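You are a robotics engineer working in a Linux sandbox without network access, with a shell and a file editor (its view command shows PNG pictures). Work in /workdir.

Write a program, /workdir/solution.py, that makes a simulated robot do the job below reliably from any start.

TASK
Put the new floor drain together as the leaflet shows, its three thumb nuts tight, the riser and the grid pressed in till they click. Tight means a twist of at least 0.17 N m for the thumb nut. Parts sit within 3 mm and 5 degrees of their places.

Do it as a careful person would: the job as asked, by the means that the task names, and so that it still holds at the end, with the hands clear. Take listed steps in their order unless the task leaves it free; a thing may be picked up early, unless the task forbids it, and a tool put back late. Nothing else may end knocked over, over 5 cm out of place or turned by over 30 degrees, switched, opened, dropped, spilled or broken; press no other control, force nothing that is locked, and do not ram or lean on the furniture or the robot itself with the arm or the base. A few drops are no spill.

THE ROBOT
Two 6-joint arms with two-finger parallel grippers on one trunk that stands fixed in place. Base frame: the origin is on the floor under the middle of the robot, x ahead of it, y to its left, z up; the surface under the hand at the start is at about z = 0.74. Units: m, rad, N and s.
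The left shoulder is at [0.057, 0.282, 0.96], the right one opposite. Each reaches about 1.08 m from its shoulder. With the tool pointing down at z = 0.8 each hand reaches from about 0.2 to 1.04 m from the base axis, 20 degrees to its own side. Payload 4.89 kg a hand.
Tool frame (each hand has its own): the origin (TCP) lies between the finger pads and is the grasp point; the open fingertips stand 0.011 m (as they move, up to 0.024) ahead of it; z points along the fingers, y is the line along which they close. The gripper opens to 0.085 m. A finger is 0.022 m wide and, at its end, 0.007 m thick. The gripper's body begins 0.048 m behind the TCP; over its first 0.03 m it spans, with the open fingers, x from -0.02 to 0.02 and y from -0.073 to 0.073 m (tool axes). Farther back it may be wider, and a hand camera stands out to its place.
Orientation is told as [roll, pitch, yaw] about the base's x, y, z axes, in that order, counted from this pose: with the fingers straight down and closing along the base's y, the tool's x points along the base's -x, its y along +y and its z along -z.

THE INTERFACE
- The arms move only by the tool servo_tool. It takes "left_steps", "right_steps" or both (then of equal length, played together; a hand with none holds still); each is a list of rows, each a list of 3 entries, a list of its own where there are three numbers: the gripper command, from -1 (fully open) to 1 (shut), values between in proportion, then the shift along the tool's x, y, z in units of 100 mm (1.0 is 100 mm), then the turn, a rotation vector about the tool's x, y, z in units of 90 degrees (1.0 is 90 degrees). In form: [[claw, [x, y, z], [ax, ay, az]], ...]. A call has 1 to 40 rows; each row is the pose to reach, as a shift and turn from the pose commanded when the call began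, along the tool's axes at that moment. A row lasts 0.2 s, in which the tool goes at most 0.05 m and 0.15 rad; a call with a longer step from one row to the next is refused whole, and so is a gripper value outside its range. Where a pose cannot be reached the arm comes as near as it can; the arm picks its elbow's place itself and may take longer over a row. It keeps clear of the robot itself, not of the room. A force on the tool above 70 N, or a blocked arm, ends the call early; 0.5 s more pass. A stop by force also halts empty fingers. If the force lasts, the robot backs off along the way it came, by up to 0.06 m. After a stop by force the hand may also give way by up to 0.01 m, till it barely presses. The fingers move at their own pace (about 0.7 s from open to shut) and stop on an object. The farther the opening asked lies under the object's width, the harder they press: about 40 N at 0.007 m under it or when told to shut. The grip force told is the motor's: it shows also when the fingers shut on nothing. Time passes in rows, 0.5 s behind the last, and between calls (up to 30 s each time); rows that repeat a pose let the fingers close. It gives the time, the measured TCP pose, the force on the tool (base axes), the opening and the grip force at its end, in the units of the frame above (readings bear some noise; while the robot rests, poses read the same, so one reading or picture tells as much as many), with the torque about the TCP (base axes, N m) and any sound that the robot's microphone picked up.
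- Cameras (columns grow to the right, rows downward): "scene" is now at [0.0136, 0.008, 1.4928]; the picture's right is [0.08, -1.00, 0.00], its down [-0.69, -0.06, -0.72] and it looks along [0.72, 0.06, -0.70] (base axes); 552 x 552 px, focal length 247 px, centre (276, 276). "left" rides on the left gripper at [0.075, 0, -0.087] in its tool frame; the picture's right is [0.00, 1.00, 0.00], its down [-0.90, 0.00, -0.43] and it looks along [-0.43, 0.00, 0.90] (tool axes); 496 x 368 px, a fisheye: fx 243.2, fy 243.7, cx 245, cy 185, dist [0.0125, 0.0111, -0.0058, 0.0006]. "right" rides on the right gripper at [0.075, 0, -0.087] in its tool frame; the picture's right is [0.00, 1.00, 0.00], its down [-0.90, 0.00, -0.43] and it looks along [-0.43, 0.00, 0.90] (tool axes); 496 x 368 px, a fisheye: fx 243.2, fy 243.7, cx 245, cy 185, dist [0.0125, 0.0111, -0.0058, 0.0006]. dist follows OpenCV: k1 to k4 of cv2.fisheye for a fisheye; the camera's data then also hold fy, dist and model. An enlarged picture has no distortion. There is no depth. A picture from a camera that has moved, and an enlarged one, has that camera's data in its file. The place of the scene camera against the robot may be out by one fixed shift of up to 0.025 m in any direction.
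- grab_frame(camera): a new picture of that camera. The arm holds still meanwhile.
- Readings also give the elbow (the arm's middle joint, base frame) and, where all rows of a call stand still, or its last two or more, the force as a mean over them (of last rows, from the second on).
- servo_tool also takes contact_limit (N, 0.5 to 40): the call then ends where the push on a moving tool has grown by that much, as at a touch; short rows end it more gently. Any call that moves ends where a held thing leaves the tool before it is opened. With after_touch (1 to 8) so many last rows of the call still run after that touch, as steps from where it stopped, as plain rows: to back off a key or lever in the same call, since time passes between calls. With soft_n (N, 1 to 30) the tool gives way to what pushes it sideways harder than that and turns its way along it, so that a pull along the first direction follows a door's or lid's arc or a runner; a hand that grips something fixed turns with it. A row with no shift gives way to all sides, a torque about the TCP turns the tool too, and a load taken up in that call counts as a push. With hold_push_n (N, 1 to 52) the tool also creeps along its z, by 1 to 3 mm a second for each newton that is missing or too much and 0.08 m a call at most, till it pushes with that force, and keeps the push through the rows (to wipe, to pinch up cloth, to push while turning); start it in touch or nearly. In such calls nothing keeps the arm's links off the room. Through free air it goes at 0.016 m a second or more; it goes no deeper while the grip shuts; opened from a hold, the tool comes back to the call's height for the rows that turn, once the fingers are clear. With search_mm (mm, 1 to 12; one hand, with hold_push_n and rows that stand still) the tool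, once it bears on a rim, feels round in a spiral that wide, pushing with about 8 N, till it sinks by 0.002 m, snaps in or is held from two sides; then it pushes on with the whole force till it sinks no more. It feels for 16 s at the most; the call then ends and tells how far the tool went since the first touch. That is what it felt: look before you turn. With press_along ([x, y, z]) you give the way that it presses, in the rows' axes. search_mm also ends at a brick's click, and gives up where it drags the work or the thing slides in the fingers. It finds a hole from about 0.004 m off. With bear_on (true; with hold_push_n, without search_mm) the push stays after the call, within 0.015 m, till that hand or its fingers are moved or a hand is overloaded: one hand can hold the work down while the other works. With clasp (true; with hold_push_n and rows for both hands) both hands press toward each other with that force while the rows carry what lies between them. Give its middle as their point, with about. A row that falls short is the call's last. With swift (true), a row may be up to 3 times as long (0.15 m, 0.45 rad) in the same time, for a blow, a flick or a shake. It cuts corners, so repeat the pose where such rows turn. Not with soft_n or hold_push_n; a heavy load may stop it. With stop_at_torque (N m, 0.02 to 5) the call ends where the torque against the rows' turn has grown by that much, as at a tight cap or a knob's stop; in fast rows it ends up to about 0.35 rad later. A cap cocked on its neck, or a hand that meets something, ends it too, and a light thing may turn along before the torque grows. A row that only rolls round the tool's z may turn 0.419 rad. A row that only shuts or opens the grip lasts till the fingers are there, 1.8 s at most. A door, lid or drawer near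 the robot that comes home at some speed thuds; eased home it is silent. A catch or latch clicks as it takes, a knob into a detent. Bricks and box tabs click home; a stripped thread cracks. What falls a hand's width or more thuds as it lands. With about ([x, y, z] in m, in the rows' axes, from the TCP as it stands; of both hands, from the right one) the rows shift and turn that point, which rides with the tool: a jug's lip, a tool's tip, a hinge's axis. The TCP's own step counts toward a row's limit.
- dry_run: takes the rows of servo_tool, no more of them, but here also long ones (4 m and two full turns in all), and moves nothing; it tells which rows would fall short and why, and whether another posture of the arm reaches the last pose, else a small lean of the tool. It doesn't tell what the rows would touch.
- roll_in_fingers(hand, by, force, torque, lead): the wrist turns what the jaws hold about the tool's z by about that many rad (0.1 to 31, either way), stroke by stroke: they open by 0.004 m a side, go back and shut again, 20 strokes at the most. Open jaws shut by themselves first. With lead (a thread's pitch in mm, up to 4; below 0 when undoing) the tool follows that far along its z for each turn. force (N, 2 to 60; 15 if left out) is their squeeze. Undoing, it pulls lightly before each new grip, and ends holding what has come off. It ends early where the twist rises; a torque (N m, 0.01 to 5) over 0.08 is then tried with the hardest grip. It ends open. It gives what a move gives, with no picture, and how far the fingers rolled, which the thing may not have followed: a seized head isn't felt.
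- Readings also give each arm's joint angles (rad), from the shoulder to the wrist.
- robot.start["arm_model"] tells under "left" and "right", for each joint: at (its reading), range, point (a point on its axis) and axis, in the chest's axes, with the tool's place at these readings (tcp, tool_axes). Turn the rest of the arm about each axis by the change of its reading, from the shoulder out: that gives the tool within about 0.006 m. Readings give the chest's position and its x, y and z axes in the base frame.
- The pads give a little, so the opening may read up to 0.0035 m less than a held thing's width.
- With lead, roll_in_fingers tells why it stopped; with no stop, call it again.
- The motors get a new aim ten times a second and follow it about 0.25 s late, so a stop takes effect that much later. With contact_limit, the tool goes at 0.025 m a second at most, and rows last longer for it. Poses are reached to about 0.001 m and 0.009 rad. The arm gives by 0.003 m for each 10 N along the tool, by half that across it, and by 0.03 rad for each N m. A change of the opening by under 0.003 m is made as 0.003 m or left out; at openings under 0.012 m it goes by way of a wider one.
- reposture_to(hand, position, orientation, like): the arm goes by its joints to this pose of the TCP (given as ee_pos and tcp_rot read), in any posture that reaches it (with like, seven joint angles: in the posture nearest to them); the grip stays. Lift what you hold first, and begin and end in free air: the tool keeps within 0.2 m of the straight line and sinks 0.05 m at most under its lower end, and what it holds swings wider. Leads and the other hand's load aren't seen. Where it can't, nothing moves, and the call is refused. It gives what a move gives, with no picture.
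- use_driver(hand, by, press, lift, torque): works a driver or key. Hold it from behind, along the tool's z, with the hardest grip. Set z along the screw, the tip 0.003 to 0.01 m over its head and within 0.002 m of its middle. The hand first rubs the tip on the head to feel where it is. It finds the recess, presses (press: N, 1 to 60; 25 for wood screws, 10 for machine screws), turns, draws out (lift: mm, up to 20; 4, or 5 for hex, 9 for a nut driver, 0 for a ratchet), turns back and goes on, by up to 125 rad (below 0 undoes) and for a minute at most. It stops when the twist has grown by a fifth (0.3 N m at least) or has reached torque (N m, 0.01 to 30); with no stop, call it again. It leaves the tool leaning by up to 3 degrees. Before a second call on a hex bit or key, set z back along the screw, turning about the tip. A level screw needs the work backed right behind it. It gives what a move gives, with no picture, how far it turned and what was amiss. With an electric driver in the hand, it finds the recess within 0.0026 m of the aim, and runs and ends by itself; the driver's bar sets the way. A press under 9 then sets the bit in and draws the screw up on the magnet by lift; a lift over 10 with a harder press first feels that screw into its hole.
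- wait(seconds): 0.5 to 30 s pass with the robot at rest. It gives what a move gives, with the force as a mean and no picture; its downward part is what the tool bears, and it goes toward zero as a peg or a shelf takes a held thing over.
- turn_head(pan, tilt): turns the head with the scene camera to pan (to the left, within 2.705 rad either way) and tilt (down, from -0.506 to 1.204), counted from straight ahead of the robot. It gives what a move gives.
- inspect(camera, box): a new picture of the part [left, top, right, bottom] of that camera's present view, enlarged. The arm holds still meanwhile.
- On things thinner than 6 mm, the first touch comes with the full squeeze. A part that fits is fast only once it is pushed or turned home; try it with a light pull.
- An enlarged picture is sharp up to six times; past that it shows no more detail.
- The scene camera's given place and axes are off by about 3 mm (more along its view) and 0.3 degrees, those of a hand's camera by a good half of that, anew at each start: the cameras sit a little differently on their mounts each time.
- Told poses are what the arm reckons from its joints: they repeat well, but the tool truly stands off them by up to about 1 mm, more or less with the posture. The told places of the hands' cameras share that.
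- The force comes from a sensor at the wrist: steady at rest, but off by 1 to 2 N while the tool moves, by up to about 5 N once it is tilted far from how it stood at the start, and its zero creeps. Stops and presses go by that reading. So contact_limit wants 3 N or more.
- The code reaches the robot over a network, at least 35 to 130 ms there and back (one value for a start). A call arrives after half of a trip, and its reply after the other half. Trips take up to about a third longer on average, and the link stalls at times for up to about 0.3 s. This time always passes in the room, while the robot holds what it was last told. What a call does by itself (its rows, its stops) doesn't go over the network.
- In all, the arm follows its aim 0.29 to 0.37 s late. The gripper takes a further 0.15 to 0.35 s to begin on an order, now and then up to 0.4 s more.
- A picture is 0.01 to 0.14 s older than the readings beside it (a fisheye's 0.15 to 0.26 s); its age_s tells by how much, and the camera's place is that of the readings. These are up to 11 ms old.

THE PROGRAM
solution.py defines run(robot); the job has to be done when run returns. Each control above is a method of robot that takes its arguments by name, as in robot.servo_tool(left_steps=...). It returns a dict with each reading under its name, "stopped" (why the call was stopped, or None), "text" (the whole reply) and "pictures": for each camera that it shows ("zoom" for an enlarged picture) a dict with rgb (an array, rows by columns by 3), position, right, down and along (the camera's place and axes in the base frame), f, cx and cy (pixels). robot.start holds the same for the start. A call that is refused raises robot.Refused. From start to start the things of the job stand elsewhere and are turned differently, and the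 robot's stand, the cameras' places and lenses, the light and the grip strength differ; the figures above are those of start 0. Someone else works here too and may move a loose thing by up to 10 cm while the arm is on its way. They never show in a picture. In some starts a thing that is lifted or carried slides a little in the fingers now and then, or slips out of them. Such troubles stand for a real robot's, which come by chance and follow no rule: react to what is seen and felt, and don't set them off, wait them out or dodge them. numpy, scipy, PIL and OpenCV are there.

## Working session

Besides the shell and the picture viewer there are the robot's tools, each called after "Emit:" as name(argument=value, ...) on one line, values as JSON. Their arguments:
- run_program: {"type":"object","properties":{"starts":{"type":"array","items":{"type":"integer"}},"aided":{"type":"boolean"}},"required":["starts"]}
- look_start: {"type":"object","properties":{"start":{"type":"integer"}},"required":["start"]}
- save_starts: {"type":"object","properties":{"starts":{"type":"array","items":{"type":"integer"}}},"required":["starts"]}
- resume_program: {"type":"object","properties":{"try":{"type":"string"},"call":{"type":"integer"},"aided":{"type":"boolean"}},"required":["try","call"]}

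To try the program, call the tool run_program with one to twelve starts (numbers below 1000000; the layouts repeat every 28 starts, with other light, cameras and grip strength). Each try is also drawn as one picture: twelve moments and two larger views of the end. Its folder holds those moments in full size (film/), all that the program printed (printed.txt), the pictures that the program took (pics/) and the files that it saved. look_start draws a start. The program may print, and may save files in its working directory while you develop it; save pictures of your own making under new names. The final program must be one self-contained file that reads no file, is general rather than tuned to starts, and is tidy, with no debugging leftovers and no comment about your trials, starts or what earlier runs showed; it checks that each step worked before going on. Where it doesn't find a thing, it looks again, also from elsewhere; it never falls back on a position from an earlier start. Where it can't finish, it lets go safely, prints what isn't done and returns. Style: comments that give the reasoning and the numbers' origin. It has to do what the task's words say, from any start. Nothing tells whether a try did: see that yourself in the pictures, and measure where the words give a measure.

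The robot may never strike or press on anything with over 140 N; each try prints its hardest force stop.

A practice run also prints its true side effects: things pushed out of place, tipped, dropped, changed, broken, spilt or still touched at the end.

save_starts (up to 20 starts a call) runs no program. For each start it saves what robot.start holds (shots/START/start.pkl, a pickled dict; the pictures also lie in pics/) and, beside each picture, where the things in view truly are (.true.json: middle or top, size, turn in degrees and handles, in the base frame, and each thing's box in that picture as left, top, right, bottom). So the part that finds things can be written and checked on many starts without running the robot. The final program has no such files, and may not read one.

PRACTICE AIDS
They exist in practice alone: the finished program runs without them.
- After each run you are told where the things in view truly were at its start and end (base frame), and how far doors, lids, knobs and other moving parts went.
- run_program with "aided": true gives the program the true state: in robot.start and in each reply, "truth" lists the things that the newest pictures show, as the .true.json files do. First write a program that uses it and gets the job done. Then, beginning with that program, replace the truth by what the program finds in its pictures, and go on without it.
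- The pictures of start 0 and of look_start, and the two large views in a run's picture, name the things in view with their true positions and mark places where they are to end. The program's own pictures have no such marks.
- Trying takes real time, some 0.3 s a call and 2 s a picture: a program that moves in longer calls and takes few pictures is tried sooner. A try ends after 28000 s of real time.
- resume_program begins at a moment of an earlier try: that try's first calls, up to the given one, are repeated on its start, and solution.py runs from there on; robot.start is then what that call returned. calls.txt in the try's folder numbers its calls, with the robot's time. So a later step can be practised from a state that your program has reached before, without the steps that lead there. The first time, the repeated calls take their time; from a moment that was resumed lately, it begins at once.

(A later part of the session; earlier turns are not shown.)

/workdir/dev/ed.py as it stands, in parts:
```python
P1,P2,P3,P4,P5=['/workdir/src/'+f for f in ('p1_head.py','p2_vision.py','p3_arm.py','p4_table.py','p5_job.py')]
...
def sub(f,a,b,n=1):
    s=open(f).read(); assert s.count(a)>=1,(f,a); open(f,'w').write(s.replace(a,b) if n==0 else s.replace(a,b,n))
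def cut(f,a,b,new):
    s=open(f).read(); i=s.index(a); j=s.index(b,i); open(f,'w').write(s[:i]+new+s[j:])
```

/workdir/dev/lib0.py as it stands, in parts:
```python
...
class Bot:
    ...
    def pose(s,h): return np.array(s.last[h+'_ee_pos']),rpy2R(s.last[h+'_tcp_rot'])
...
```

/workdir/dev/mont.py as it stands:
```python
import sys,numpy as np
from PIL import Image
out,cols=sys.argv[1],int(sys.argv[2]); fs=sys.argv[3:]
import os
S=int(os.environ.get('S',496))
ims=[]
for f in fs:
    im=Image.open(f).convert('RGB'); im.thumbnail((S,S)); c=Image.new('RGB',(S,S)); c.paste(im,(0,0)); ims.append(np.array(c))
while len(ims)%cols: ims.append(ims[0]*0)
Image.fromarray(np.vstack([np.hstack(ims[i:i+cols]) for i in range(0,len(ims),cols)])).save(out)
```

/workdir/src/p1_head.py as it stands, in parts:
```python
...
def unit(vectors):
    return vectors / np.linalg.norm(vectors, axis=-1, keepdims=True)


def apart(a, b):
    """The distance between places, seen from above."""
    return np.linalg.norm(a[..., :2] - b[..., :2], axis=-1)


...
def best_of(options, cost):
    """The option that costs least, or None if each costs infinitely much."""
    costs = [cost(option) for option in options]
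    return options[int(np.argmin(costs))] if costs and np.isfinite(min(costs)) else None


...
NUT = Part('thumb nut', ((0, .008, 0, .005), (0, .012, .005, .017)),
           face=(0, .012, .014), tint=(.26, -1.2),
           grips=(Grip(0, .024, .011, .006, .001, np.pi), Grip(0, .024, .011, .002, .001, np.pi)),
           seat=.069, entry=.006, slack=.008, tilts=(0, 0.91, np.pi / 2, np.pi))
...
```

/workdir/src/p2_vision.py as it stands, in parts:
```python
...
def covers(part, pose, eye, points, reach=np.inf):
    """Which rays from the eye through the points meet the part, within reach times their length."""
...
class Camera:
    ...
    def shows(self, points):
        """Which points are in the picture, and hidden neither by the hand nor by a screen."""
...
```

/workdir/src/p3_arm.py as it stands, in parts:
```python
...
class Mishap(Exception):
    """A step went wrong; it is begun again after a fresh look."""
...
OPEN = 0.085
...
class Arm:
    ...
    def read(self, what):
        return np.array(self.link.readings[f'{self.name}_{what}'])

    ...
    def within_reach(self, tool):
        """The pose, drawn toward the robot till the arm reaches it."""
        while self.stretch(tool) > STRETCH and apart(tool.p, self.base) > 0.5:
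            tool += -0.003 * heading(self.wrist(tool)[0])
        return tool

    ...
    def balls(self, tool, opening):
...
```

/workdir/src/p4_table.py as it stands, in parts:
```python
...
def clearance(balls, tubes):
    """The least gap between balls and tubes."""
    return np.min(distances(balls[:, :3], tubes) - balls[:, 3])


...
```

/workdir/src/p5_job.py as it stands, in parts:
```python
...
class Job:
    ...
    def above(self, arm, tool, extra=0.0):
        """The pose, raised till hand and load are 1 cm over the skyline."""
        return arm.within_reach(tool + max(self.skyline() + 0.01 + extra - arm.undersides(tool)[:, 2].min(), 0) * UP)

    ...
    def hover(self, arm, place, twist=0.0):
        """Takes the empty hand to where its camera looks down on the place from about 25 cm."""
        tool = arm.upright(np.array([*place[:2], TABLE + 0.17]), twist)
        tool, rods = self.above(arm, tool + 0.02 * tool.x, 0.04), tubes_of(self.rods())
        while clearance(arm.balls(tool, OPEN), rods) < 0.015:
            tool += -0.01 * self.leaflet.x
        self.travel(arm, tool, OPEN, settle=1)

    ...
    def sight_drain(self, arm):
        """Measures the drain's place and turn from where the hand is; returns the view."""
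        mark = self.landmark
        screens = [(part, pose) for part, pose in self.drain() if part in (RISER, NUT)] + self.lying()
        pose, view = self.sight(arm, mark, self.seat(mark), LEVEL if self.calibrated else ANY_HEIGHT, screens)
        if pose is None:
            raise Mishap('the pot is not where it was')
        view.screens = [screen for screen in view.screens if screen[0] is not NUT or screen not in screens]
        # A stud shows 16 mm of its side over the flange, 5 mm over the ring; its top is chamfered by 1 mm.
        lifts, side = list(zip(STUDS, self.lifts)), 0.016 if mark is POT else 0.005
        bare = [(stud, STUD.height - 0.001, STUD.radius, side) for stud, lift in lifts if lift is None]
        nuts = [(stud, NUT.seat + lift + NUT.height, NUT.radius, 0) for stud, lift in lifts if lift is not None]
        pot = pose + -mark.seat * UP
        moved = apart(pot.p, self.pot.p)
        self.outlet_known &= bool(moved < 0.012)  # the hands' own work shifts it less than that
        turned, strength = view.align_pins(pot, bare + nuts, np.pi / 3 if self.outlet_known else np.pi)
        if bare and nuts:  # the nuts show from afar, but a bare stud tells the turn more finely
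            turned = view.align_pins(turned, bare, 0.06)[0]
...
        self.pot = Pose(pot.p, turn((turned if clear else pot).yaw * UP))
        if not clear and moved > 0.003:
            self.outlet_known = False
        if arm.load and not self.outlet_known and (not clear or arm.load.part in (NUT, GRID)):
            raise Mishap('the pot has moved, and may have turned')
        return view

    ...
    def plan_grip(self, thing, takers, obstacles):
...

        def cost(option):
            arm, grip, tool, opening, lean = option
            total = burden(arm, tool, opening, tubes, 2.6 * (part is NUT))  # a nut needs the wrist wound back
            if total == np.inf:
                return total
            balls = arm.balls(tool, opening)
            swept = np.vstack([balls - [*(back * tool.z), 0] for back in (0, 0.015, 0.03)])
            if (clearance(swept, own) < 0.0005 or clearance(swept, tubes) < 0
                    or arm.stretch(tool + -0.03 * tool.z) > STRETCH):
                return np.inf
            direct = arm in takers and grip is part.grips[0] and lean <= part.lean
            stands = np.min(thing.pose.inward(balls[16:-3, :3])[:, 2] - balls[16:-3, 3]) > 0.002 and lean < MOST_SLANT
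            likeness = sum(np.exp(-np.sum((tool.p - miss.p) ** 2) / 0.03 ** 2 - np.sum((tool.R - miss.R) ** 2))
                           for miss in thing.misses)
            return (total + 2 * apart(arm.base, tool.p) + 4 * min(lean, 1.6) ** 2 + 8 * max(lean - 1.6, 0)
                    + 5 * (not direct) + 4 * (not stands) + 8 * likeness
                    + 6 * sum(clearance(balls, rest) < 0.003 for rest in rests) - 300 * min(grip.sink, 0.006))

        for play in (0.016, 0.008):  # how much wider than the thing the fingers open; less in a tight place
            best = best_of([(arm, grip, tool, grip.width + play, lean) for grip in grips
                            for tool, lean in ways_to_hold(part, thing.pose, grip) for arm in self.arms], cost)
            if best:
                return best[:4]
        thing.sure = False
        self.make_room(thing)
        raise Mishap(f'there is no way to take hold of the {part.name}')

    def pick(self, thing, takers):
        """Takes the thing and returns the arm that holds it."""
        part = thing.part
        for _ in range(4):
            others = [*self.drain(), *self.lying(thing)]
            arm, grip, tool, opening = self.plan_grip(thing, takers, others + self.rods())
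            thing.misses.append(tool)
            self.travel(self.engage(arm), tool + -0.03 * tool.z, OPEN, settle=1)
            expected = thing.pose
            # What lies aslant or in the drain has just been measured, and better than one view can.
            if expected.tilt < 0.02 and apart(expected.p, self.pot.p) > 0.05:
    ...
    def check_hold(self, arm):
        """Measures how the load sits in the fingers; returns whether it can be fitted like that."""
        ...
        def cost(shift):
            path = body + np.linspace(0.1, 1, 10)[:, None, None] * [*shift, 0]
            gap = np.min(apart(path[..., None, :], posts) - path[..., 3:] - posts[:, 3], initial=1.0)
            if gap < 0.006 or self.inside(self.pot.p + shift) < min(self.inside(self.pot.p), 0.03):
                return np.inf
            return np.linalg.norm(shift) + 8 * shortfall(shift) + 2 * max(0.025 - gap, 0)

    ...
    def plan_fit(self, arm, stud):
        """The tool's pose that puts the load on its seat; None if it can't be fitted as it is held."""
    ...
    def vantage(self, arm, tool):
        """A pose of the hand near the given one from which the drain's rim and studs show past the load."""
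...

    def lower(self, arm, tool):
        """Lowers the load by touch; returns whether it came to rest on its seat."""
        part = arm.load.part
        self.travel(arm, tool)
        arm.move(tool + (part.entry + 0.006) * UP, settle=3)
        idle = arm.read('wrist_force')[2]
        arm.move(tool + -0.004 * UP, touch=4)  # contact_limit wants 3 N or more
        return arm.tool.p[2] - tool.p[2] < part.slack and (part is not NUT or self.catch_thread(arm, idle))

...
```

```bash
cd /workdir; cat src/p3_arm.py; cat dev/debug.py; cat build.sh; cat dev/vant.py
```

```text
# ---------------------------------------------------------------- The arms

class Mishap(Exception):
    """A step went wrong; it is begun again after a fresh look."""


@dataclass(eq=False)
class Thing:
    """A part that isn't fitted yet."""
    part: Part
    pose: Pose
    sure: bool = True  # False once it may have fallen or toppled, till it is measured again
    misses: list = field(default_factory=list)  # the poses of the tool in which taking it has failed


HAND_DOWN = np.diag([-1.0, 1.0, -1.0])
OPEN = 0.085
STRETCH = 0.808  # shoulder to wrist, 9 mm short of the straight arm in arm_model
TWIST = 2.75     # how far the hand is turned to either side of the arm's plane, inside the joint's range


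def hand_axes(yaw, lean=np.zeros(3)):
    """Fingers down, turned by yaw about the vertical, then leant by a level rotation vector."""
    return turn(lean) @ turn(yaw * UP) @ HAND_DOWN


class Link:
    """Calls the robot's controls, keeps the latest readings and counts the clicks that were heard."""

    def __init__(self, robot):
        self.robot, self.readings, self.clicks = robot, dict(robot.start), 0

    def __call__(self, control, **arguments):
        try:
            reply = getattr(self.robot, control)(**arguments)
        except self.robot.Refused as refusal:
            raise Mishap(f'{control} was refused: {refusal}') from None
        self.readings.update(reply)
        self.clicks += any(word in str(reply.get('heard')) for word in ('snap', 'click'))
        return reply


class Arm:
    """One arm with its gripper and camera. The link lengths in here are those of arm_model."""

    def __init__(self, link, name, side):
        self.link, self.name, self.side = link, name, side
        self.base = np.array([0.06, 0.42 * side, 0.96])  # on the first joint's axis, at the second's height
        self.home = Pose([0.55, 0.42 * side, 1.0], hand_axes(0))  # where it waits, out of the other's way
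        self.claw = -1.0
        self.load = self.grip = self.hold = None  # the thing in the fingers, how it's held, its pose in the tool
        self.lens = link.readings['pictures'][name]
        axes = np.transpose([self.lens[axis] for axis in ('right', 'down', 'along')])
        self.mount = self.tool.inverse() * Pose(self.lens['position'], axes)
        self.offset = np.zeros(3)  # how far the camera sits off its told place, in the tool's axes
        self.white = None

    def read(self, what):
        return np.array(self.link.readings[f'{self.name}_{what}'])

    @property
    def tool(self):
        return Pose(self.read('ee_pos'), Rotation.from_euler('xyz', self.read('tcp_rot')).as_matrix() @ HAND_DOWN)

    @property
    def opening(self):
        return float(self.read('width'))

    def wrist(self, tool):
        """The azimuth of the arm's plane and the middle of the first wrist joint."""
        way = tool.p - 0.2422 * tool.z - self.base
        azimuth = np.arctan2(way[1], way[0]) + self.side * np.arcsin(min(0.134 / np.hypot(*way[:2]), 1))
        return azimuth, self.base + way - 0.0998 * unit(np.cross(tool.z, heading(azimuth + np.pi / 2)))

    def stretch(self, tool):
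        azimuth, joint = self.wrist(tool)
        return np.hypot((joint - self.base) @ heading(azimuth), joint[2] - self.base[2])

    def within_reach(self, tool):
        """The pose, drawn toward the robot till the arm reaches it."""
        while self.stretch(tool) > STRETCH and apart(tool.p, self.base) > 0.5:
            tool += -0.003 * heading(self.wrist(tool)[0])
        return tool

    def twist(self, tool):
        """How far the hand is turned out of the arm's plane, its lean aside."""
        return wrap(Pose(tool.p, turn(-tool.lean) @ tool.R @ HAND_DOWN).yaw - self.wrist(tool)[0])

    def yaw(self, tool):
        """The hand's yaw, counted so that it runs on smoothly over the wrist's range."""
        return self.wrist(tool)[0] + self.twist(tool)

    def upright(self, place, twist=0.0):
        """The tool's pose at the place with the fingers down and the wrist at this twist."""
        return Pose(place, hand_axes(self.wrist(Pose(place, HAND_DOWN))[0] + twist))

    def between(self, start, goal, shares):
        """Poses on the straight way to the goal; the hand turns the way round that the wrist allows."""
        first, last = (np.array([*tool.p, self.yaw(tool), *tool.lean]) for tool in (start, goal))
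        return [Pose(step[:3], hand_axes(step[3], step[4:])) for step in first + np.outer(shares, last - first)]

    def balls(self, tool, opening):
        """Balls (x, y, z, radius) that fill hand, camera and wrist at their given sizes; first 16 for the fingers."""
        tip, half = fingertip(opening), opening / 2
        fingers = [(x * (0.011 - r), y * (half + r), tip - back, r) for x in (1, -1) for y in (1, -1)
                   for back, r in ((0.0035, 0.0035), (0.012, 0.0045), (0.024, 0.0075))]
        fingers += [(0, y * (half + r), tip - back, r) for y in (1, -1)
                    for back, r in ((0.0035, 0.0035), (0.034, 0.009))]
        hand = np.array([*fingers,
                         *[(0, y * (half + 0.014), tip - 0.05, 0.018) for y in (1, -1)],
                         *[(0, y * (0.032 + half / 2), -0.064, 0.022) for y in (1, -1)],
                         (0.075, 0, -0.087, 0.026), (0.05, 0, -0.11, 0.022),
                         (0, 0, -0.085, 0.041), (0, 0, -0.14, 0.044), (0, 0, -0.19, 0.052), (0, 0, -0.25, 0.057)])
        hand[:, :3] = tool.outward(hand[:, :3])
        azimuth, joint = self.wrist(tool)
        outer = self.side * heading(azimuth + np.pi / 2)
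        return np.vstack([hand, *([*(joint + shift * outer), 0.057] for shift in (0, 0.065, 0.13))])

    def undersides(self, tool):
        """Level discs (x, y, z, radius) beneath hand and load."""
        discs = self.balls(tool, self.grip.width if self.load else 0.04)
        discs[:, 2] -= discs[:, 3]
        if self.load:
            x, y, _, radius, bottom = bounds(self.load.part, tool * self.hold)
            discs = np.vstack([discs, [x, y, bottom, radius]])
        return discs

    def row(self, step=Pose((0, 0, 0))):
        """A row of servo_tool, whose units are 100 mm and 90 degrees."""
        return [self.claw, (step.p * 10).tolist(), (Rotation.from_matrix(step.R).as_rotvec() * 2 / np.pi).tolist()]

    def play(self, rows, **options):
        """Runs rows of servo_tool, and checks that the load is still there."""
        reply = self.link('servo_tool', **{f'{self.name}_steps': rows}, **options)
        if self.load:
            thing = self.load
            thing.pose = self.tool * self.hold
            if self.opening < self.grip.width - 0.005:  # the pads give by 3.5 mm at most
                thing.sure, self.load = False, None
                raise Mishap(f'the {thing.part.name} slipped out of the fingers')
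        return reply

    def aim_fingers(self, opening):
        """Sets the opening that the fingers take with the next move."""
        self.claw = float(np.clip(1 - 2 * opening / OPEN, -1, 1))

    def set_fingers(self, opening):
        self.aim_fingers(opening)
        self.play([self.row()])

    def release(self):
        """Lets the load go, by no more than the fingers have room for inside the drain."""
        thing, self.load = self.load, None
        self.set_fingers(self.grip.width + (0.005 if thing.part is CUP else 0.009))

    def move(self, goal, touch=None, settle=0, pace=0.045):
        """Goes straight to the goal, then rests for so many rows; with touch (N) it goes slowly and stops there.

        The rows keep just under servo_tool's limits of 0.05 m and 0.15 rad.
        """
        for _ in range(4):
            here = self.tool
            angle = abs(self.yaw(goal) - self.yaw(here)) + np.linalg.norm(goal.lean - here.lean)
            count = int(max(np.linalg.norm(goal.p - here.p) / pace, angle / 0.14)) + 1
            # 21 rows stay under half a turn, past which a rotation vector would wrap round.
            rows = [self.row(here.inverse() * pose)
                    for pose in self.between(here, goal, np.arange(1, min(count, 21) + 1) / count)]
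            stopped = self.play(rows + rows[-1:] * settle, **({'contact_limit': touch} if touch else {}))['stopped']
            if stopped and not touch:
                raise Mishap(f'the {self.name} hand was stopped: {stopped}')
            # Just after a push, the pose that rows count from lies up to 1 cm off the measured one.
            if stopped or (count <= 21 and (touch or np.linalg.norm(self.tool.p - goal.p) < 0.006)):
                return
        raise Mishap(f'the {self.name} hand falls short of its goal')

    def roll(self, angle, opening, **options):
        """Sets the fingers, then turns about the tool's z; forward it follows the studs' 1 mm thread."""
        self.aim_fingers(opening)
        count = int(abs(angle) / 0.41) + 1  # a row may roll by 0.419 rad
        return self.play([[self.claw, [0, 0, max(a, 0) / (2 * np.pi) * 0.01], [0, 0, a * 2 / np.pi]]
                          for a in np.linspace(0, angle, count + 1).tolist()], **options)

    def push_down(self, force, **options):
        """Presses straight down with this force for a second."""
        self.play([self.row()] * 5, hold_push_n=force, press_along=(-UP @ self.tool.R).tolist(), **options)

    def camera(self, tool, screens=()):
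        """What the camera would have in view from this pose of the tool."""
        held = [(self.load.part, tool * self.hold)] if self.load else []
        return Camera(self.lens, tool * self.mount + tool.R @ self.offset, tool, self.opening, [*screens, *held])

    def look(self, part=None, pose=None, screens=(), margin=0.014):
        """A picture: the whole view, or enlarged round a part at a pose."""
        if part is None:
            picture = self.link('grab_frame', camera=self.name)['pictures'][self.name]
        else:
            rim = (part.radius + margin) * heading(around(24))
            u, v = self.camera(self.tool).pixels(pose.outward(np.vstack([rim, rim + part.height * UP])))
            rows, columns = self.lens['rgb'].shape[:2]
            box = [int(np.clip(u.min(), 0, columns - 40)), int(np.clip(v.min(), 0, rows - 40)),
                   int(np.clip(u.max(), 40, columns)), int(np.clip(v.max(), 40, rows))]
            picture = self.link('inspect', camera=self.name, box=box)['pictures']['zoom']
        if self.white is None:  # the first picture is taken high over the table, which fills its middle
            self.white = np.median(picture['rgb'][60:200, 120:380], (0, 1))
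        held = [(self.load.part, self.load.pose)] if self.load and part is not self.load.part else []
        return View(picture, self.white, self.offset, self.tool, self.opening, [*screens, *held])


# ---------------- development only ----------------
import pickle as _pk, sys as _sys, traceback as _tb, json as _js, time as _tm
np.set_printoptions(precision=1, suppress=True, linewidth=220)
_log = open('log.txt', 'w'); _L = [None]; _n = [0]
_print = print
def _say(*a):
    _print(*a, file=_log, flush=True)
def print(*a):
    t = _L[0].readings['time_s'] if _L[0] else 0
    _say('##', t, *a)
    if str(a[0]).startswith(('Not','The')): _print(t, *a)
_call = Link.__call__
def _who(depth=2):
    who = _sys._getframe(depth); names = []
    while who and len(names) < 3:
        if who.f_code.co_name not in ('play', 'run', '_w', '<lambda>', '<module>', 'move', 'look', '<listcomp>'): names.append(who.f_code.co_name)
        who = who.f_back
    return '<'.join(names)
def _logged(self, control, **kw):
    _L[0] = self; _n[0] += 1
    r = _call(self, control, **kw)
    if control == 'servo_tool':
        h = 'left' if 'left_steps' in kw else 'right'
        o = {k: v for k, v in kw.items() if 'steps' not in k and k != 'press_along'}
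        _say(f"{_n[0]} t={r['time_s']} {h[0]} {_who()} p={r[h+'_ee_pos']} r={np.round(r[h+'_tcp_rot'],2).tolist()} F={r[h+'_wrist_force']} Mz={r[h+'_wrist_torque'][2]} w={r[h+'_width']} g={r[h+'_finger_force']}", o or '', 'STOP ' + r['stopped'][:150] if r['stopped'] else '', 'HEARD ' + str(r['heard']) if r.get('heard') else '')
    else:
        _say(f"{_n[0]} {control} {kw.get('camera')} {_who()}")
    return r
Link.__call__ = _logged
def _truth(part, pose, far=40):
    best = ''
    for t in (_L[0].readings.get('truth') or []):
        if part.name.split()[-1] == t['name'].split()[-1]:
            c = np.array(t['centre'])
            if part.name == 'pot': c = c - 0.011 * heading(np.radians(t['yaw'] + 90))
            e = (part.middle(pose) - c) * 1e3 + (8 * UP if part.name == 'pot' else 0)
            if np.linalg.norm(e) < far: far = np.linalg.norm(e); best = f"err {e} tilt {t['tilt']} yaw {t['yaw']}"
    return best
def _draw(view, part, pose, text):
    im = np.clip(255 * (view.lens['rgb'] / 255.) ** 0.7, 0, 255).astype(np.uint8)
    P = outline(part, pose, view.eye)[0]
    if len(P):
        for u, v, s in zip(*view.pixels(P), view.shows(P)):
            if abs(u) < 2000 and abs(v) < 2000: cv2.circle(im, (int(u), int(v)), 1, (255, 0, 0) if s else (0, 0, 255), -1)
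    cv2.putText(im, text, (4, 20), 0, 0.7, (255, 255, 0), 2)
    return im[..., ::-1]
_fit = fit
def fit(views, part, pose, spread, search=0.008):
    out, q = _fit(views, part, pose, spread, search)
    if len(views) == 1 and views[0].lens.get('model') != 'fisheye':
        _say(f"   fit {part.name} q={q:.2f} p={np.round(out.p,4).tolist()} moved(tool)={(out.p-pose.p)@views[0].tool.R*1e3} tilt={np.degrees(out.tilt):.1f} {_truth(part, out)}")
        cv2.imwrite(f'fit_{_n[0]:03d}.jpg', _draw(views[0], part, out, f"{_n[0]} {part.name} {q:.2f}"))
    return out, q
def _pack(views):
    return [dict(lens={**v.lens, 'rgb': cv2.imencode('.png', v.lens['rgb'])[1]}, eye=v.eye, tool=(v.tool.p, v.tool.R), opening=v.opening, white=v.white,
                 screens=[(a.name, b.p, b.R) for a, b in v.screens]) for v in views]
_vinit = View.__init__
def _keepwhite(self, picture, white, *a): _vinit(self, picture, white, *a); self.white = white
View.__init__ = _keepwhite
_discern = discern
def discern(views, part, pose, *a):
    t0 = _tm.process_time(); out, q = _discern(views, part, pose, *a)
    print(f"discern {_n[0]} {part.name} q={q:.2f} mid={np.round(part.middle(out),4).tolist()} tilt={np.degrees(out.tilt):.1f} {_truth(part, out, 900)} cpu={_tm.process_time()-t0:.1f}")
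    _pk.dump(dict(views=_pack(views), part=part.name, pose=(pose.p, pose.R), truth=_L[0].readings.get('truth')), open(f'loc_{_n[0]:03d}.pkl', 'wb'))
    cv2.imwrite(f'loc_{_n[0]:03d}.jpg', np.hstack([cv2.resize(_draw(v, part, out, f"{_n[0]} {part.name} {q:.2f}"), (400, 400)) for v in views]))
    return out, q
_search = search
def search(views, part, box):
    out = _search(views, part, box)
    if apart(*box) > 0.3:
        print(f"search {_n[0]} {part.name}", out and (np.round(part.middle(out[0]), 3).tolist(), _truth(part, out[0], 900)))
        _pk.dump(dict(views=_pack(views), part=part.name, truth=_L[0].readings.get('truth')), open(f'srch_{_n[0]:03d}.pkl', 'wb'))
    return out
_bars = View.align_bars
def _logbars(self, pose):
    out = _bars(self, pose); print(f"bars {np.degrees(out.yaw) % 90:.1f}", _truth(GRID, out)); return out
View.align_bars = _logbars
_pins = View.align_pins
def _logpins(self, pose, *a):
    out, k = _pins(self, pose, *a); _say(f"   pins yaw={np.degrees(out.yaw):.1f} turned={np.degrees(wrap(out.yaw-pose.yaw)):.1f} k={k:.2f}"); return out, k
View.align_pins = _logpins
def _trace(name):
    f = getattr(Job, name)
    def _w(self, *a, **k):
        if name in ('fit_part', 'start_nut', 'tighten', 'free_hands', 'press_riser', 'fit_grid'): _save(self)
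        if name == 'survey' and _skip: return _skip.pop()
        if name != 'plan_grip': print('>>', _n[0], name, *[getattr(x, 'name', getattr(getattr(x, 'part', None), 'name', x)) for x in a if not isinstance(x, (list, Pose))])
        r = f(self, *a, **k)
        if name == 'survey': _say('pot', self.pot and np.round(self.pot.p, 3).tolist(), [(t.part.name, np.round(t.pose.p, 3).tolist()) for t in self.loose], self.leaflet and np.round(self.leaflet.p, 2).tolist())
        if name == 'find_outlet': print(f'outlet {np.degrees(self.pot.yaw):.0f}', _truth(POT, self.pot).split('yaw')[-1])
        if name == 'calibrate': print('offsets', [a.offset * 1e3 for a in self.arms], np.degrees(self.pot.yaw))
        if name == 'plan_grip': _say('   plan', r[0].name, a[0].part.grips.index(r[1]), f"slant {r[2].slant:.2f} lean {(r[2].inverse() * a[0].pose).slant:.2f} twist {r[0].twist(r[2]):.2f}")
        return r
    setattr(Job, name, _w)
for _name in 'survey calibrate find_outlet fit_part start_nut tighten set_down pick free_hands press_riser fit_grid plan_grip make_room'.split(): _trace(_name)
_skip = []
_PARTS = {p.name: p for p in (POT, REST, *ORDER)}
def _enc(o):
    if isinstance(o, Pose): return {'P': [o.p.tolist(), o.R.tolist()]}
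    if isinstance(o, Part): return {'part': o.name}
    if isinstance(o, Thing): return {'T': [o.part, o.pose, o.sure, o.misses]}
    if isinstance(o, np.ndarray): return {'A': o.tolist(), 'd': str(o.dtype)}
    if isinstance(o, np.generic): return o.item()
def _dec(d):
    if 'P' in d: return Pose(d['P'][0], np.array(d['P'][1]))
    if 'part' in d: return _PARTS[d['part']]
    if 'T' in d: return Thing(*d['T'])
    if 'A' in d: return np.array(d['A'], d['d'])
    return d
def _save(job):
    if any(a.load for a in job.arms): return
    st = {k: v for k, v in vars(job).items() if k not in ('link', 'arms', 'leader')}
    st['arms'] = [{k: getattr(a, k) for k in ('claw', 'offset', 'white')} for a in job.arms]
    st['time'] = job.link.readings['time_s']; st['n'] = _n[0]; st['leader'] = job.arms.index(job.leader); st['clicks'] = job.link.clicks
    _js.dump(st, open(f'state_{_n[0]:03d}.json', 'w'), default=_enc)
_init = Job.__init__
def _resumed(self, robot):
    _t0 = robot.start['time_s']
    if _STATE:
        robot.start['pictures'] = {h: robot.grab_frame(camera=h)['pictures'][h] for h in ('left', 'right')}
        robot.start.update({k: v for k, v in robot.wait(seconds=0.5).items() if k != 'pictures'})
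    _init(self, robot)
    _rng[0] = np.random.default_rng(_CFG.get('seed'))
    if _STATE:
        st = min(_js.loads(_STATE, object_hook=_dec), key=lambda s: abs(s.get('time', 0) - _t0)); st.pop('time', 0)
        for a, d in zip(self.arms, st.pop('arms')): vars(a).update(d)
        _n[0] = st.pop('n') + 3; self.link.clicks = st.pop('clicks')
        st['leader'] = self.arms[st.get('leader', 0)]; vars(self).update(st)
        if self.wary: self.free_hands()
        else: _skip.append(None)
Job.__init__ = _resumed
# rehearsed drops: the fingers open once per part, low over the table or near the drain
_rng = [None]; _dropped = []
_carry = Job.carry
def _dropcarry(self, arm, goal, settle=0):
    part = arm.load.part; rng = _rng[0]
    if settle and part.name in _CFG.get('drop', '') and _dropped.count(part) < (3 if part is NUT else _CFG.get('times', 1)) and (_CFG.get('again') or _dropped[-1:] != [arm.load]):
        _dropped.extend([part, arm.load])
        if rng.random() < _CFG.get('low', 0.3):
            arm.move(arm.tool + 0.02 * UP); where = 'low'
        else:
            _carry(self, arm, goal, settle)
            seat = self.plan_fit(arm, self._stud); share = rng.uniform(-0.6, 1)
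            top = self.above(arm, seat); way = top.p - arm.tool.p; way[2] = 0
            if np.linalg.norm(way) < 0.02: way = 0.04 * unit((top * arm.hold).p * [1, 1, 0] - self.pot.p * [1, 1, 0] + 1e-6) * -1
            arm.move(arm.within_reach(top + (share - 1) * way)); where = f'near {apart(arm.load.pose.p, self.pot.p):.3f}'
        print('REHEARSED DROP', part.name, where)
        arm.set_fingers(arm.grip.width + 0.005); arm.move(self.above(arm, arm.tool + 0.03 * UP)); arm.load and None
        arm.set_fingers(0)
    return _carry(self, arm, goal, settle)
Job.carry = _dropcarry
_lineup = Job.line_up
def _lu(self, arm, stud): self._stud = stud; return _lineup(self, arm, stud)
Job.line_up = _lu
_todo = Job.to_do
def _until(self):
    steps = _todo(self)
    if _CFG.get('until') and not any(_CFG['until'] in name for name, _ in steps): return []
    return steps
Job.to_do = _until
_run = run
def run(robot):
    try: _run(robot)
    except Exception:
        _say(_tb.format_exc()); _print(_tb.format_exc()[-200:])
#!/bin/bash
# build.sh [dev [state.json ...]]   env CFG = python dict
cd /workdir; cat src/p[1-9]*.py > solution.py
if [ "$1" = dev ]; then shift
  if [ -n "$1" ]; then python - "$@" >> solution.py <<'P'
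import sys
print("_STATE = '''[" + ','.join(open(f).read() for f in sys.argv[1:]) + "]'''")
P
  else echo "_STATE = None" >> solution.py; fi
  echo "_CFG = dict(${CFG})" >> solution.py
  cat dev/debug.py >> solution.py
fi
python -c "import ast;ast.parse(open('solution.py').read())" && wc -l solution.py
import glob,re
exec(''.join(open(f).read() for f in sorted(glob.glob('/workdir/src/p[1-9]*.py'))))
rows=[]
for f in sorted(glob.glob('/workdir/runs/0[23]*/log.txt')):
    if f.split('/')[3][:3]<'026': continue
    L=open(f).read().split('\n'); tool=None; held=None; first=False
    for i,l in enumerate(L):
        m=re.match(r'\d+ t=\S+ ([lr]) .*p=(\[.*?\]) r=(\[.*?\]).* w=(\S+)',l)
        if m: tool=Pose(eval(m[2]),Rotation.from_euler('xyz',eval(m[3])).as_matrix()@HAND_DOWN); first=True
        m=re.search(r'>> \d+ pick (.*)',l)
        if m: held=m[1].split()[-1]
        if 'inspect' in l and 'sight_drain<line_up' in l and first:
            first=False
            m=re.match(r'\s+fit (.*) q=(\S+) p=(\[.*?\]) .*err \[(.*?)\]',L[i+1])
            if m:
                p=np.array(eval(m[3]))+(0.056 if m[1]=='pot' else 0.008)*UP
                d=tool.inward(p)-[0.075,0,-0.087]; ang=np.degrees(np.arccos(unit(d)@[-0.43,0,0.9]/0.9974))
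                e=np.array(m[4].split(),float)
                rows.append((held,ang,float(m[2]),np.hypot(*e[:2]),np.linalg.norm(d)))
for h in ['cup','seal','ring','nut','riser','sieve','grid']:
    r=np.array([x[1:] for x in rows if x[0]==h])
    for lo,hi in ((0,20),(20,30),(30,37),(37,44),(44,60)):
        s=r[(r[:,0]>=lo)&(r[:,0]<hi)]
        if len(s): print(h,lo,hi,len(s),f'q min {s[:,1].min():.2f} med {np.median(s[:,1]):.2f} err med {np.median(s[:,2]):.1f} max {s[:,2].max():.1f} dist {np.median(s[:,3]):.2f}')
```

```bash
cd /workdir; sed -n 255,282p src/p5_job.py; python dev/vant.py; ls runs | tail -8
```

```text
        if pose is None:
            raise Mishap('the pot is not where it was')
        view.screens = [screen for screen in view.screens if screen[0] is not NUT or screen not in screens]
        # A stud shows 16 mm of its side over the flange, 5 mm over the ring; its top is chamfered by 1 mm.
        lifts, side = list(zip(STUDS, self.lifts)), 0.016 if mark is POT else 0.005
        bare = [(stud, STUD.height - 0.001, STUD.radius, side) for stud, lift in lifts if lift is None]
        nuts = [(stud, NUT.seat + lift + NUT.height, NUT.radius, 0) for stud, lift in lifts if lift is not None]
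        pot = pose + -mark.seat * UP
        moved = apart(pot.p, self.pot.p)
        self.outlet_known &= bool(moved < 0.012)  # the hands' own work shifts it less than that
        turned, strength = view.align_pins(pot, bare + nuts, np.pi / 3 if self.outlet_known else np.pi)
        if bare and nuts:  # the nuts show from afar, but a bare stud tells the turn more finely
            turned = view.align_pins(turned, bare, 0.06)[0]
        clear = strength > 0.6  # three pins in plain sight give 1.5 or more
        self.pot = Pose(pot.p, turn((turned if clear else pot).yaw * UP))
        if not clear and moved > 0.003:
            self.outlet_known = False
        if arm.load and not self.outlet_known and (not clear or arm.load.part in (NUT, GRID)):
            raise Mishap('the pot has moved, and may have turned')
        return view

    def over_drain(self, arm, twist=0.0):
        """Takes the empty hand over the drain and measures it; returns the view."""
        self.hover(arm, self.pot.p, twist)
        return self.sight_drain(arm)

    def find_outlet(self):
        """The studs give the pot's turn but for a third of the circle; the outlet settles which."""
cup 0 20 7 q min 0.92 med 0.93 err med 0.6 max 2.2 dist 0.19
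cup 20 30 32 q min 0.82 med 0.94 err med 0.8 max 1.9 dist 0.24
cup 30 37 2 q min 0.93 med 0.95 err med 1.0 max 1.5 dist 0.22
seal 0 20 3 q min 0.91 med 0.93 err med 1.4 max 1.4 dist 0.21
seal 20 30 6 q min 0.81 med 0.86 err med 0.8 max 1.5 dist 0.21
seal 30 37 33 q min 0.64 med 0.86 err med 0.7 max 1.7 dist 0.20
seal 37 44 1 q min 0.83 med 0.83 err med 0.9 max 0.9 dist 0.30
ring 0 20 4 q min 0.88 med 0.89 err med 1.1 max 1.8 dist 0.22
ring 20 30 12 q min 0.59 med 0.90 err med 0.7 max 1.7 dist 0.22
ring 30 37 10 q min 0.73 med 0.81 err med 0.7 max 1.3 dist 0.19
ring 37 44 36 q min 0.42 med 0.64 err med 0.9 max 2.5 dist 0.22
ring 44 60 2 q min 0.50 med 0.54 err med 2.0 max 2.4 dist 0.25
nut 0 20 2 q min 0.84 med 0.84 err med 0.8 max 1.2 dist 0.22
nut 20 30 88 q min 0.66 med 0.88 err med 0.9 max 2.2 dist 0.20
nut 30 37 29 q min 0.71 med 0.83 err med 0.8 max 2.8 dist 0.17
nut 37 44 1 q min 0.81 med 0.81 err med 0.4 max 0.4 dist 0.20
riser 0 20 4 q min 0.79 med 0.89 err med 0.3 max 1.2 dist 0.26
riser 20 30 26 q min 0.73 med 0.95 err med 0.8 max 1.6 dist 0.26
riser 30 37 3 q min 0.85 med 0.87 err med 0.8 max 1.3 dist 0.28
riser 37 44 1 q min 0.93 med 0.93 err med 0.9 max 0.9 dist 0.32
riser 44 60 3 q min 0.89 med 0.91 err med 1.0 max 1.5 dist 0.31
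sieve 0 20 7 q min 0.58 med 0.65 err med 0.7 max 1.2 dist 0.18
sieve 20 30 6 q min 0.62 med 0.67 err med 1.0 max 1.3 dist 0.22
sieve 30 37 19 q min 0.58 med 0.67 err med 0.7 max 1.7 dist 0.23
grid 0 20 8 q min 0.51 med 0.62 err med 0.8 max 1.1 dist 0.18
grid 20 30 4 q min 0.58 med 0.62 err med 0.8 max 1.3 dist 0.21
grid 30 37 21 q min 0.62 med 0.70 err med 0.9 max 1.8 dist 0.23
035_start113
036_start14
036_start15
036_start16
036_start17
036_start18
036_start19
037_start18/workdir/dev/vant.py:17: RuntimeWarning: invalid value encountered in arccos
  d=tool.inward(p)-[0.075,0,-0.087]; ang=np.degrees(np.arccos(unit(d)@[-0.43,0,0.9]/0.9974))
```

```bash
cd /workdir; ls runs/037_start18 | head -80; grep -n "line_up" runs/037_start18/log.txt | tail -20 | cut -c1-250
```

```text
calls.txt
film
film.png
fit_011.jpg
fit_013.jpg
fit_015.jpg
fit_018.jpg
fit_020.jpg
fit_022.jpg
fit_025.jpg
fit_027.jpg
fit_029.jpg
fit_031.jpg
fit_041.jpg
fit_042.jpg
fit_056.jpg
fit_059.jpg
fit_067.jpg
fit_068.jpg
fit_083.jpg
fit_085.jpg
fit_093.jpg
fit_094.jpg
fit_096.jpg
loc_054.jpg
loc_054.pkl
loc_081.jpg
loc_081.pkl
log.txt
pics
printed.txt
solution.py
state_029.json
state_056.json
state_083.json
72:38 t=84.1 l carry<_dropcarry<line_up p=[0.7872, 0.0868, 0.8631] r=[0.0, -0.0, 0.04] F=[-0.2, 0.7, 0.0] Mz=-0.01 w=0.0551 g=43.4   
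73:39 t=85.2 l carry<_dropcarry<line_up p=[0.7875, 0.0879, 0.948] r=[0.0, 0.0, 0.06] F=[-0.2, 1.2, -1.0] Mz=0.0 w=0.0551 g=43.1   
74:40 t=86.5 l carry<_dropcarry<line_up p=[0.8651, 0.0576, 0.9481] r=[0.0, 0.0, 0.07] F=[0.1, 0.4, -0.2] Mz=-0.01 w=0.0551 g=43.3   
75:41 inspect left sight_load<check_hold<line_up
77:42 inspect left sight<sight_drain<line_up
107:63 t=129.5 r carry<_dropcarry<line_up p=[0.8275, -0.1726, 0.7889] r=[-0.0, 0.0, 0.0] F=[-0.2, -0.4, -0.4] Mz=-0.02 w=0.0099 g=43.7   
108:64 t=130.4 r carry<_dropcarry<line_up p=[0.827, -0.1396, 0.7902] r=[-0.0, 0.0, -0.02] F=[-0.5, -0.5, -0.2] Mz=-0.02 w=0.0099 g=43.2   
109:65 t=131.6 r carry<_dropcarry<line_up p=[0.8284, -0.1407, 0.9202] r=[0.01, 0.0, -0.03] F=[-0.1, -0.6, -0.6] Mz=-0.04 w=0.0099 g=44.0   
110:66 t=133.3 r carry<_dropcarry<line_up p=[0.8322, -0.0226, 0.9205] r=[-0.0, -0.0, -0.1] F=[-0.4, -0.2, 0.0] Mz=-0.01 w=0.0099 g=43.6   
111:67 inspect right sight_load<check_hold<line_up
113:68 inspect right sight<sight_drain<line_up
144:89 t=174.0 l carry<_dropcarry<line_up p=[0.7252, 0.4802, 0.7881] r=[-0.0, -0.0, 0.26] F=[0.0, 0.2, -1.8] Mz=-0.01 w=0.0312 g=42.9   
145:90 t=175.0 l carry<_dropcarry<line_up p=[0.7367, 0.4549, 0.7898] r=[0.0, -0.0, 0.24] F=[-0.3, 0.7, -1.0] Mz=0.01 w=0.0312 g=42.5   
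146:91 t=176.1 l carry<_dropcarry<line_up p=[0.7358, 0.4554, 0.8699] r=[-0.01, 0.0, 0.24] F=[-0.1, 0.4, -1.8] Mz=0.0 w=0.0312 g=43.0   
147:92 t=178.1 l carry<_dropcarry<line_up p=[0.8362, 0.2107, 0.8694] r=[0.0, 0.0, 0.02] F=[0.0, 1.4, -0.8] Mz=-0.01 w=0.0312 g=43.1   
148:93 inspect left sight_load<check_hold<line_up
151:94 inspect left sight<sight_drain<line_up
153:95 grab_frame left sight<sight_drain<line_up
154:96 inspect left sight<sight_drain<line_up
156:97 grab_frame left sight<sight_drain<line_up
```

```bash
cd /workdir; S=500 python dev/mont.py /tmp/m.jpg 3 runs/037_start18/fit_093.jpg runs/037_start18/fit_094.jpg runs/037_start18/fit_096.jpg; sed -n 120,165p runs/037_start18/log.txt | cut -c1-220; ls runs/037_start18/pics | tail
```

```text
73 t=140.9 r travel<park<engage p=[0.8026, 0.0076, 0.8678] r=[0.0, 0.0, -0.1] F=[-0.2, 0.0, -0.4] Mz=-0.01 w=0.0187 g=0.0   
74 t=144.0 r travel<park<engage p=[0.5485, -0.4193, 0.9992] r=[0.01, -0.0, 0.0] F=[0.0, 0.0, -0.1] Mz=-0.01 w=0.0853 g=0.1   
75 t=147.3 l travel<hover<locate p=[0.8049, 0.0413, 0.9098] r=[0.0, 0.0, 1.42] F=[0.1, 0.8, -0.2] Mz=0.0 w=0.0853 g=0.1   
76 inspect left locate<fit_part<work
77 t=152.4 l travel<hover<locate p=[0.8146, 0.0742, 0.9102] r=[0.0, 0.0, -1.44] F=[-0.4, 0.5, -0.3] Mz=0.0 w=0.0853 g=0.0   
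78 t=154.1 l travel<hover<locate p=[0.8158, 0.0794, 0.9102] r=[-0.0, -0.0, -1.98] F=[0.2, 0.2, 0.3] Mz=0.0 w=0.0853 g=0.0   
79 inspect left locate<fit_part<work
80 t=157.7 l travel<hover<locate p=[0.7888, 0.0671, 0.9097] r=[0.0, -0.0, -0.29] F=[0.4, 0.7, 0.1] Mz=0.0 w=0.0853 g=0.0   
81 inspect left locate<fit_part<work
## 157.7 discern 81 seal q=0.74 mid=[0.8085, 0.0609, 0.7989] tilt=0.0 err [ 0.5 -1.1  0.9] tilt 0 yaw -95.0 cpu=3.7
82 t=162.6 l travel<hover<over_drain p=[0.7886, 0.0669, 0.9097] r=[0.0, -0.0, -0.29] F=[0.6, 0.8, 0.0] Mz=-0.01 w=0.0853 g=0.1   
83 inspect left sight<sight_drain<over_drain
   fit pot q=0.95 p=[0.8085, 0.0609, 0.7397] moved(tool)=[-0.6 -0.3  0.8] tilt=0.0 err [ 0.5 -1.4  0.2] tilt 0 yaw -86.0
   pins yaw=4.3 turned=-0.0 k=1.83
## 162.6 >> 83 fit_part clamp ring
## 162.6 >> 83 pick clamp ring
   plan left 0 slant 0.00 lean 0.00 twist -0.03
84 t=167.4 l travel<pick<bring p=[0.7248, 0.4783, 0.8696] r=[0.0, 0.0, 0.26] F=[0.2, 1.0, -0.2] Mz=0.0 w=0.0853 g=0.1   
85 inspect left sight<pick<bring
   fit clamp ring q=0.89 p=[0.7408, 0.4219, 0.7515] moved(tool)=[0.5 2.6 0.5] tilt=0.0 err [ 0.8 -1.1 -0.5] tilt 0 yaw -72.0
   pins yaw=17.6 turned=17.6 k=2.51
86 t=169.1 l grasp<pick<bring p=[0.7254, 0.4792, 0.8062] r=[-0.0, -0.0, 0.26] F=[0.4, 0.4, 0.3] Mz=0.0 w=0.046 g=0.0   
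87 t=170.9 l grasp<pick<bring p=[0.7256, 0.4802, 0.7764] r=[-0.0, -0.0, 0.26] F=[-0.1, 0.6, 0.7] Mz=0.01 w=0.046 g=0.1 {'contact_limit': 5}  
88 t=172.8 l set_fingers<grasp<pick p=[0.7256, 0.4803, 0.7766] r=[-0.0, -0.0, 0.26] F=[0.2, 0.6, 0.6] Mz=0.01 w=0.0312 g=42.9   
89 t=174.0 l carry<_dropcarry<line_up p=[0.7252, 0.4802, 0.7881] r=[-0.0, -0.0, 0.26] F=[0.0, 0.2, -1.8] Mz=-0.01 w=0.0312 g=42.9   
90 t=175.0 l carry<_dropcarry<line_up p=[0.7367, 0.4549, 0.7898] r=[0.0, -0.0, 0.24] F=[-0.3, 0.7, -1.0] Mz=0.01 w=0.0312 g=42.5   
91 t=176.1 l carry<_dropcarry<line_up p=[0.7358, 0.4554, 0.8699] r=[-0.01, 0.0, 0.24] F=[-0.1, 0.4, -1.8] Mz=0.0 w=0.0312 g=43.0   
92 t=178.1 l carry<_dropcarry<line_up p=[0.8362, 0.2107, 0.8694] r=[0.0, 0.0, 0.02] F=[0.0, 1.4, -0.8] Mz=-0.01 w=0.0312 g=43.1   
93 inspect left sight_load<check_hold<line_up
   fit clamp ring q=0.82 p=[0.8381, 0.1497, 0.8449] moved(tool)=[-0.9 -0.7 -0.6] tilt=0.2 err [ 0.2 -0.2 -0.1] tilt 0 yaw -85.0
   pins yaw=4.2 turned=0.2 k=1.58
94 inspect left sight<sight_drain<line_up
   fit pot q=0.42 p=[0.808, 0.0598, 0.74] moved(tool)=[ 0.5 -1.1 -0.2] tilt=0.0 err [-0.  -2.5  0.5] tilt 0 yaw -86.0
95 grab_frame left sight<sight_drain<line_up
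96 inspect left sight<sight_drain<line_up
   fit pot q=0.42 p=[0.8252, 0.0575, 0.7404] moved(tool)=[-0.1 -0.  -0.7] tilt=0.0 err [17.2 -4.7  0.9] tilt 0 yaw -86.0
97 grab_frame left sight<sight_drain<line_up
## 178.1 Looking afresh: the pot is not where it was.
## 178.1 >> 97 free_hands
## 178.1 >> 97 set_down left
98 t=181.4 l carry<_dropcarry<set_down p=[0.8366, 0.2105, 0.8521] r=[0.0, 0.0, 0.03] F=[0.1, 0.4, -0.4] Mz=0.01 w=0.0312 g=42.8   
99 t=183.5 l carry<_dropcarry<set_down p=[0.716, 0.2661, 0.8509] r=[0.0, 0.0, -0.03] F=[0.4, 0.8, -1.1] Mz=0.0 w=0.0312 g=42.6   
100 t=185.4 l carry<_dropcarry<set_down p=[0.7162, 0.2675, 0.7939] r=[0.0, -0.01, -0.03] F=[0.6, 0.2, -0.2] Mz=0.01 w=0.0312 g=42.9   
101 t=186.3 l carry<_dropcarry<set_down p=[0.6968, 0.2589, 0.7944] r=[-0.0, -0.0, -0.04] F=[-0.6, 0.9, -1.7] Mz=0.0 w=0.0312 g=42.8   
102 t=187.3 l carry<_dropcarry<set_down p=[0.6983, 0.2585, 0.7841] r=[0.0, 0.0, -0.04] F=[0.3, 0.6, -0.6] Mz=0.01 w=0.0312 g=43.2   
103 t=188.2 l carry<_dropcarry<set_down p=[0.6668, 0.2459, 0.7846] r=[0.0, -0.01, -0.05] F=[0.5, -0.2, -1.6] Mz=0.0 w=0.0312 g=42.5   
114_zoom.json
114_zoom.png
115_zoom.json
115_zoom.png
116_left.json
116_left.png
117_zoom.json
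117_zoom.png
118_left.json
118_left.png
```

View /tmp/m.jpg

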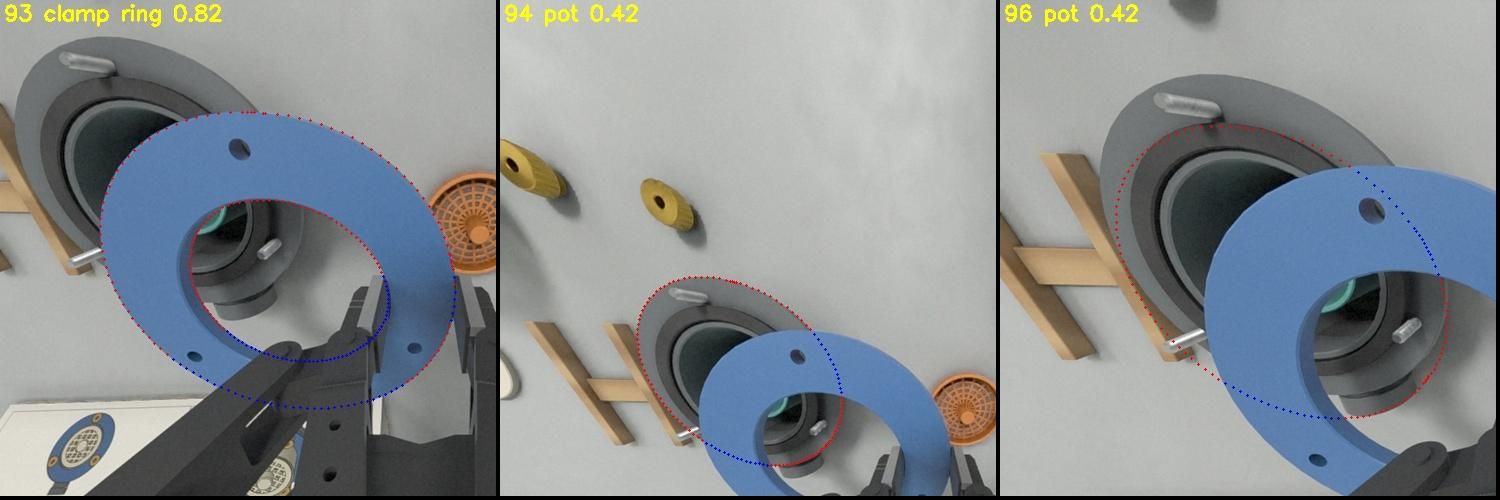

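```bash
cd /workdir; cp -r src src_bak4; cat > /tmp/e.py <<'EOF'
exec(open('/workdir/dev/ed.py').read())
sub(P3, """    misses: list = field(default_factory=list)  # the poses of the tool in which taking it has failed
""", """    misses: list = field(default_factory=list)    # the poses of the tool in which taking it has failed
    vantages: list = field(default_factory=list)  # those from which it has been lined up with the drain
""")
sub(P5, '''        """Measures the drain's place and turn from where the hand is; returns the view."""''',
 '''        """Measures the drain's place and turn from where the hand is; returns the view, or None if it doesn't show."""''')
sub(P5, """        if pose is None:
            raise Mishap('the pot is not where it was')
        view.screens""", """        if pose is None:
            return None
        view.screens""")
sub(P5, '''        """Takes the empty hand over the drain and measures it; returns the view."""
        self.hover(arm, self.pot.p, twist)
        return self.sight_drain(arm)
''', '''        """Takes the empty hand over the drain and measures it, from up to three sides; returns the view."""
        for swing in (0, 0.7, -0.7):
            self.hover(arm, self.pot.p, twist + swing)
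            view = self.sight_drain(arm)
            if view:
                return view
        raise Mishap('the pot is not where it was')
''')
cut(P5, "        def cost(option):\n            \"\"\"In metres of way; a clear view", "    def lower(self, arm, tool):", '''        def cost(option):
            """In metres of way; a clear view is worth more than any of the shifts, and a new one more than an old.

            Past 0.58 rad off its axis, the fisheye stretches the pot's outline so that it fits badly.
            """
            load = (option * arm.hold).p
            over_mouth = arm.load.part is NUT and apart(load, self.pot.p) < 0.06
            if over_mouth or clearance(arm.balls(option, OPEN), rods) < 0.005:
                return np.inf
            camera = arm.camera(option, screens)
            off_axis = np.arccos(unit(rim.mean(0) - camera.eye) @ camera.place.z)
            return (np.linalg.norm(option.p - tool.p) + 0.2 * apart(load, arm.load.pose.p) + max(off_axis - 0.58, 0)
                    + 2 * sum(covers(*screen, camera.eye, load + edge).mean() for screen in screens)
                    - 0.5 * min(camera.shows(rim).mean(), 0.9) - 0.3 * camera.shows(studs).mean()
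                    + 0.2 * sum(np.exp(-(apart(option.p, old.p) / 0.05) ** 2) for old in arm.load.vantages))

        shifts = np.arange(-0.21, 0.22, 0.03)
        return best_of([arm.within_reach(tool + shift) for shift in product(shifts, shifts, (0, 0.05))], cost) or tool

    def line_up(self, arm, stud):
        """Measures load and drain from one place near the seat, so that the camera's errors cancel.

        Returns the tool's pose for fitting, or None if the load has to be taken anew.
        """
        for go in (self.carry, self.travel, self.travel):  # the way is low only while the pot's place is trusted
            tool = self.plan_fit(arm, stud)
            if tool is None:
                return None
            go(arm, self.vantage(arm, self.above(arm, tool)), settle=1)
            arm.load.vantages.append(arm.tool)
            if not self.check_hold(arm):
                return None
            if self.sight_drain(arm):
                return self.plan_fit(arm, stud)
        raise Mishap('the pot is not where it was')

''')
EOF
cat dev/ed.py; python /tmp/e.py; grep -n "sight_drain" src/p5_job.py; grep -n "def lower" -B3 src/p5_job.py
```

```text
P1,P2,P3,P4,P5=['/workdir/src/'+f for f in ('p1_head.py','p2_vision.py','p3_arm.py','p4_table.py','p5_job.py')]
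DBG='/workdir/dev/debug.py'
def sub(f,a,b,n=1):
    s=open(f).read(); assert s.count(a)>=1,(f,a); open(f,'w').write(s.replace(a,b) if n==0 else s.replace(a,b,n))
def cut(f,a,b,new):
    s=open(f).read(); i=s.index(a); j=s.index(b,i); open(f,'w').write(s[:i]+new+s[j:])
250:    def sight_drain(self, arm):
280:            view = self.sight_drain(arm)
565:            if self.sight_drain(arm):
566-                return self.plan_fit(arm, stud)
567-        raise Mishap('the pot is not where it was')
568-
569:    def lower(self, arm, tool):
```

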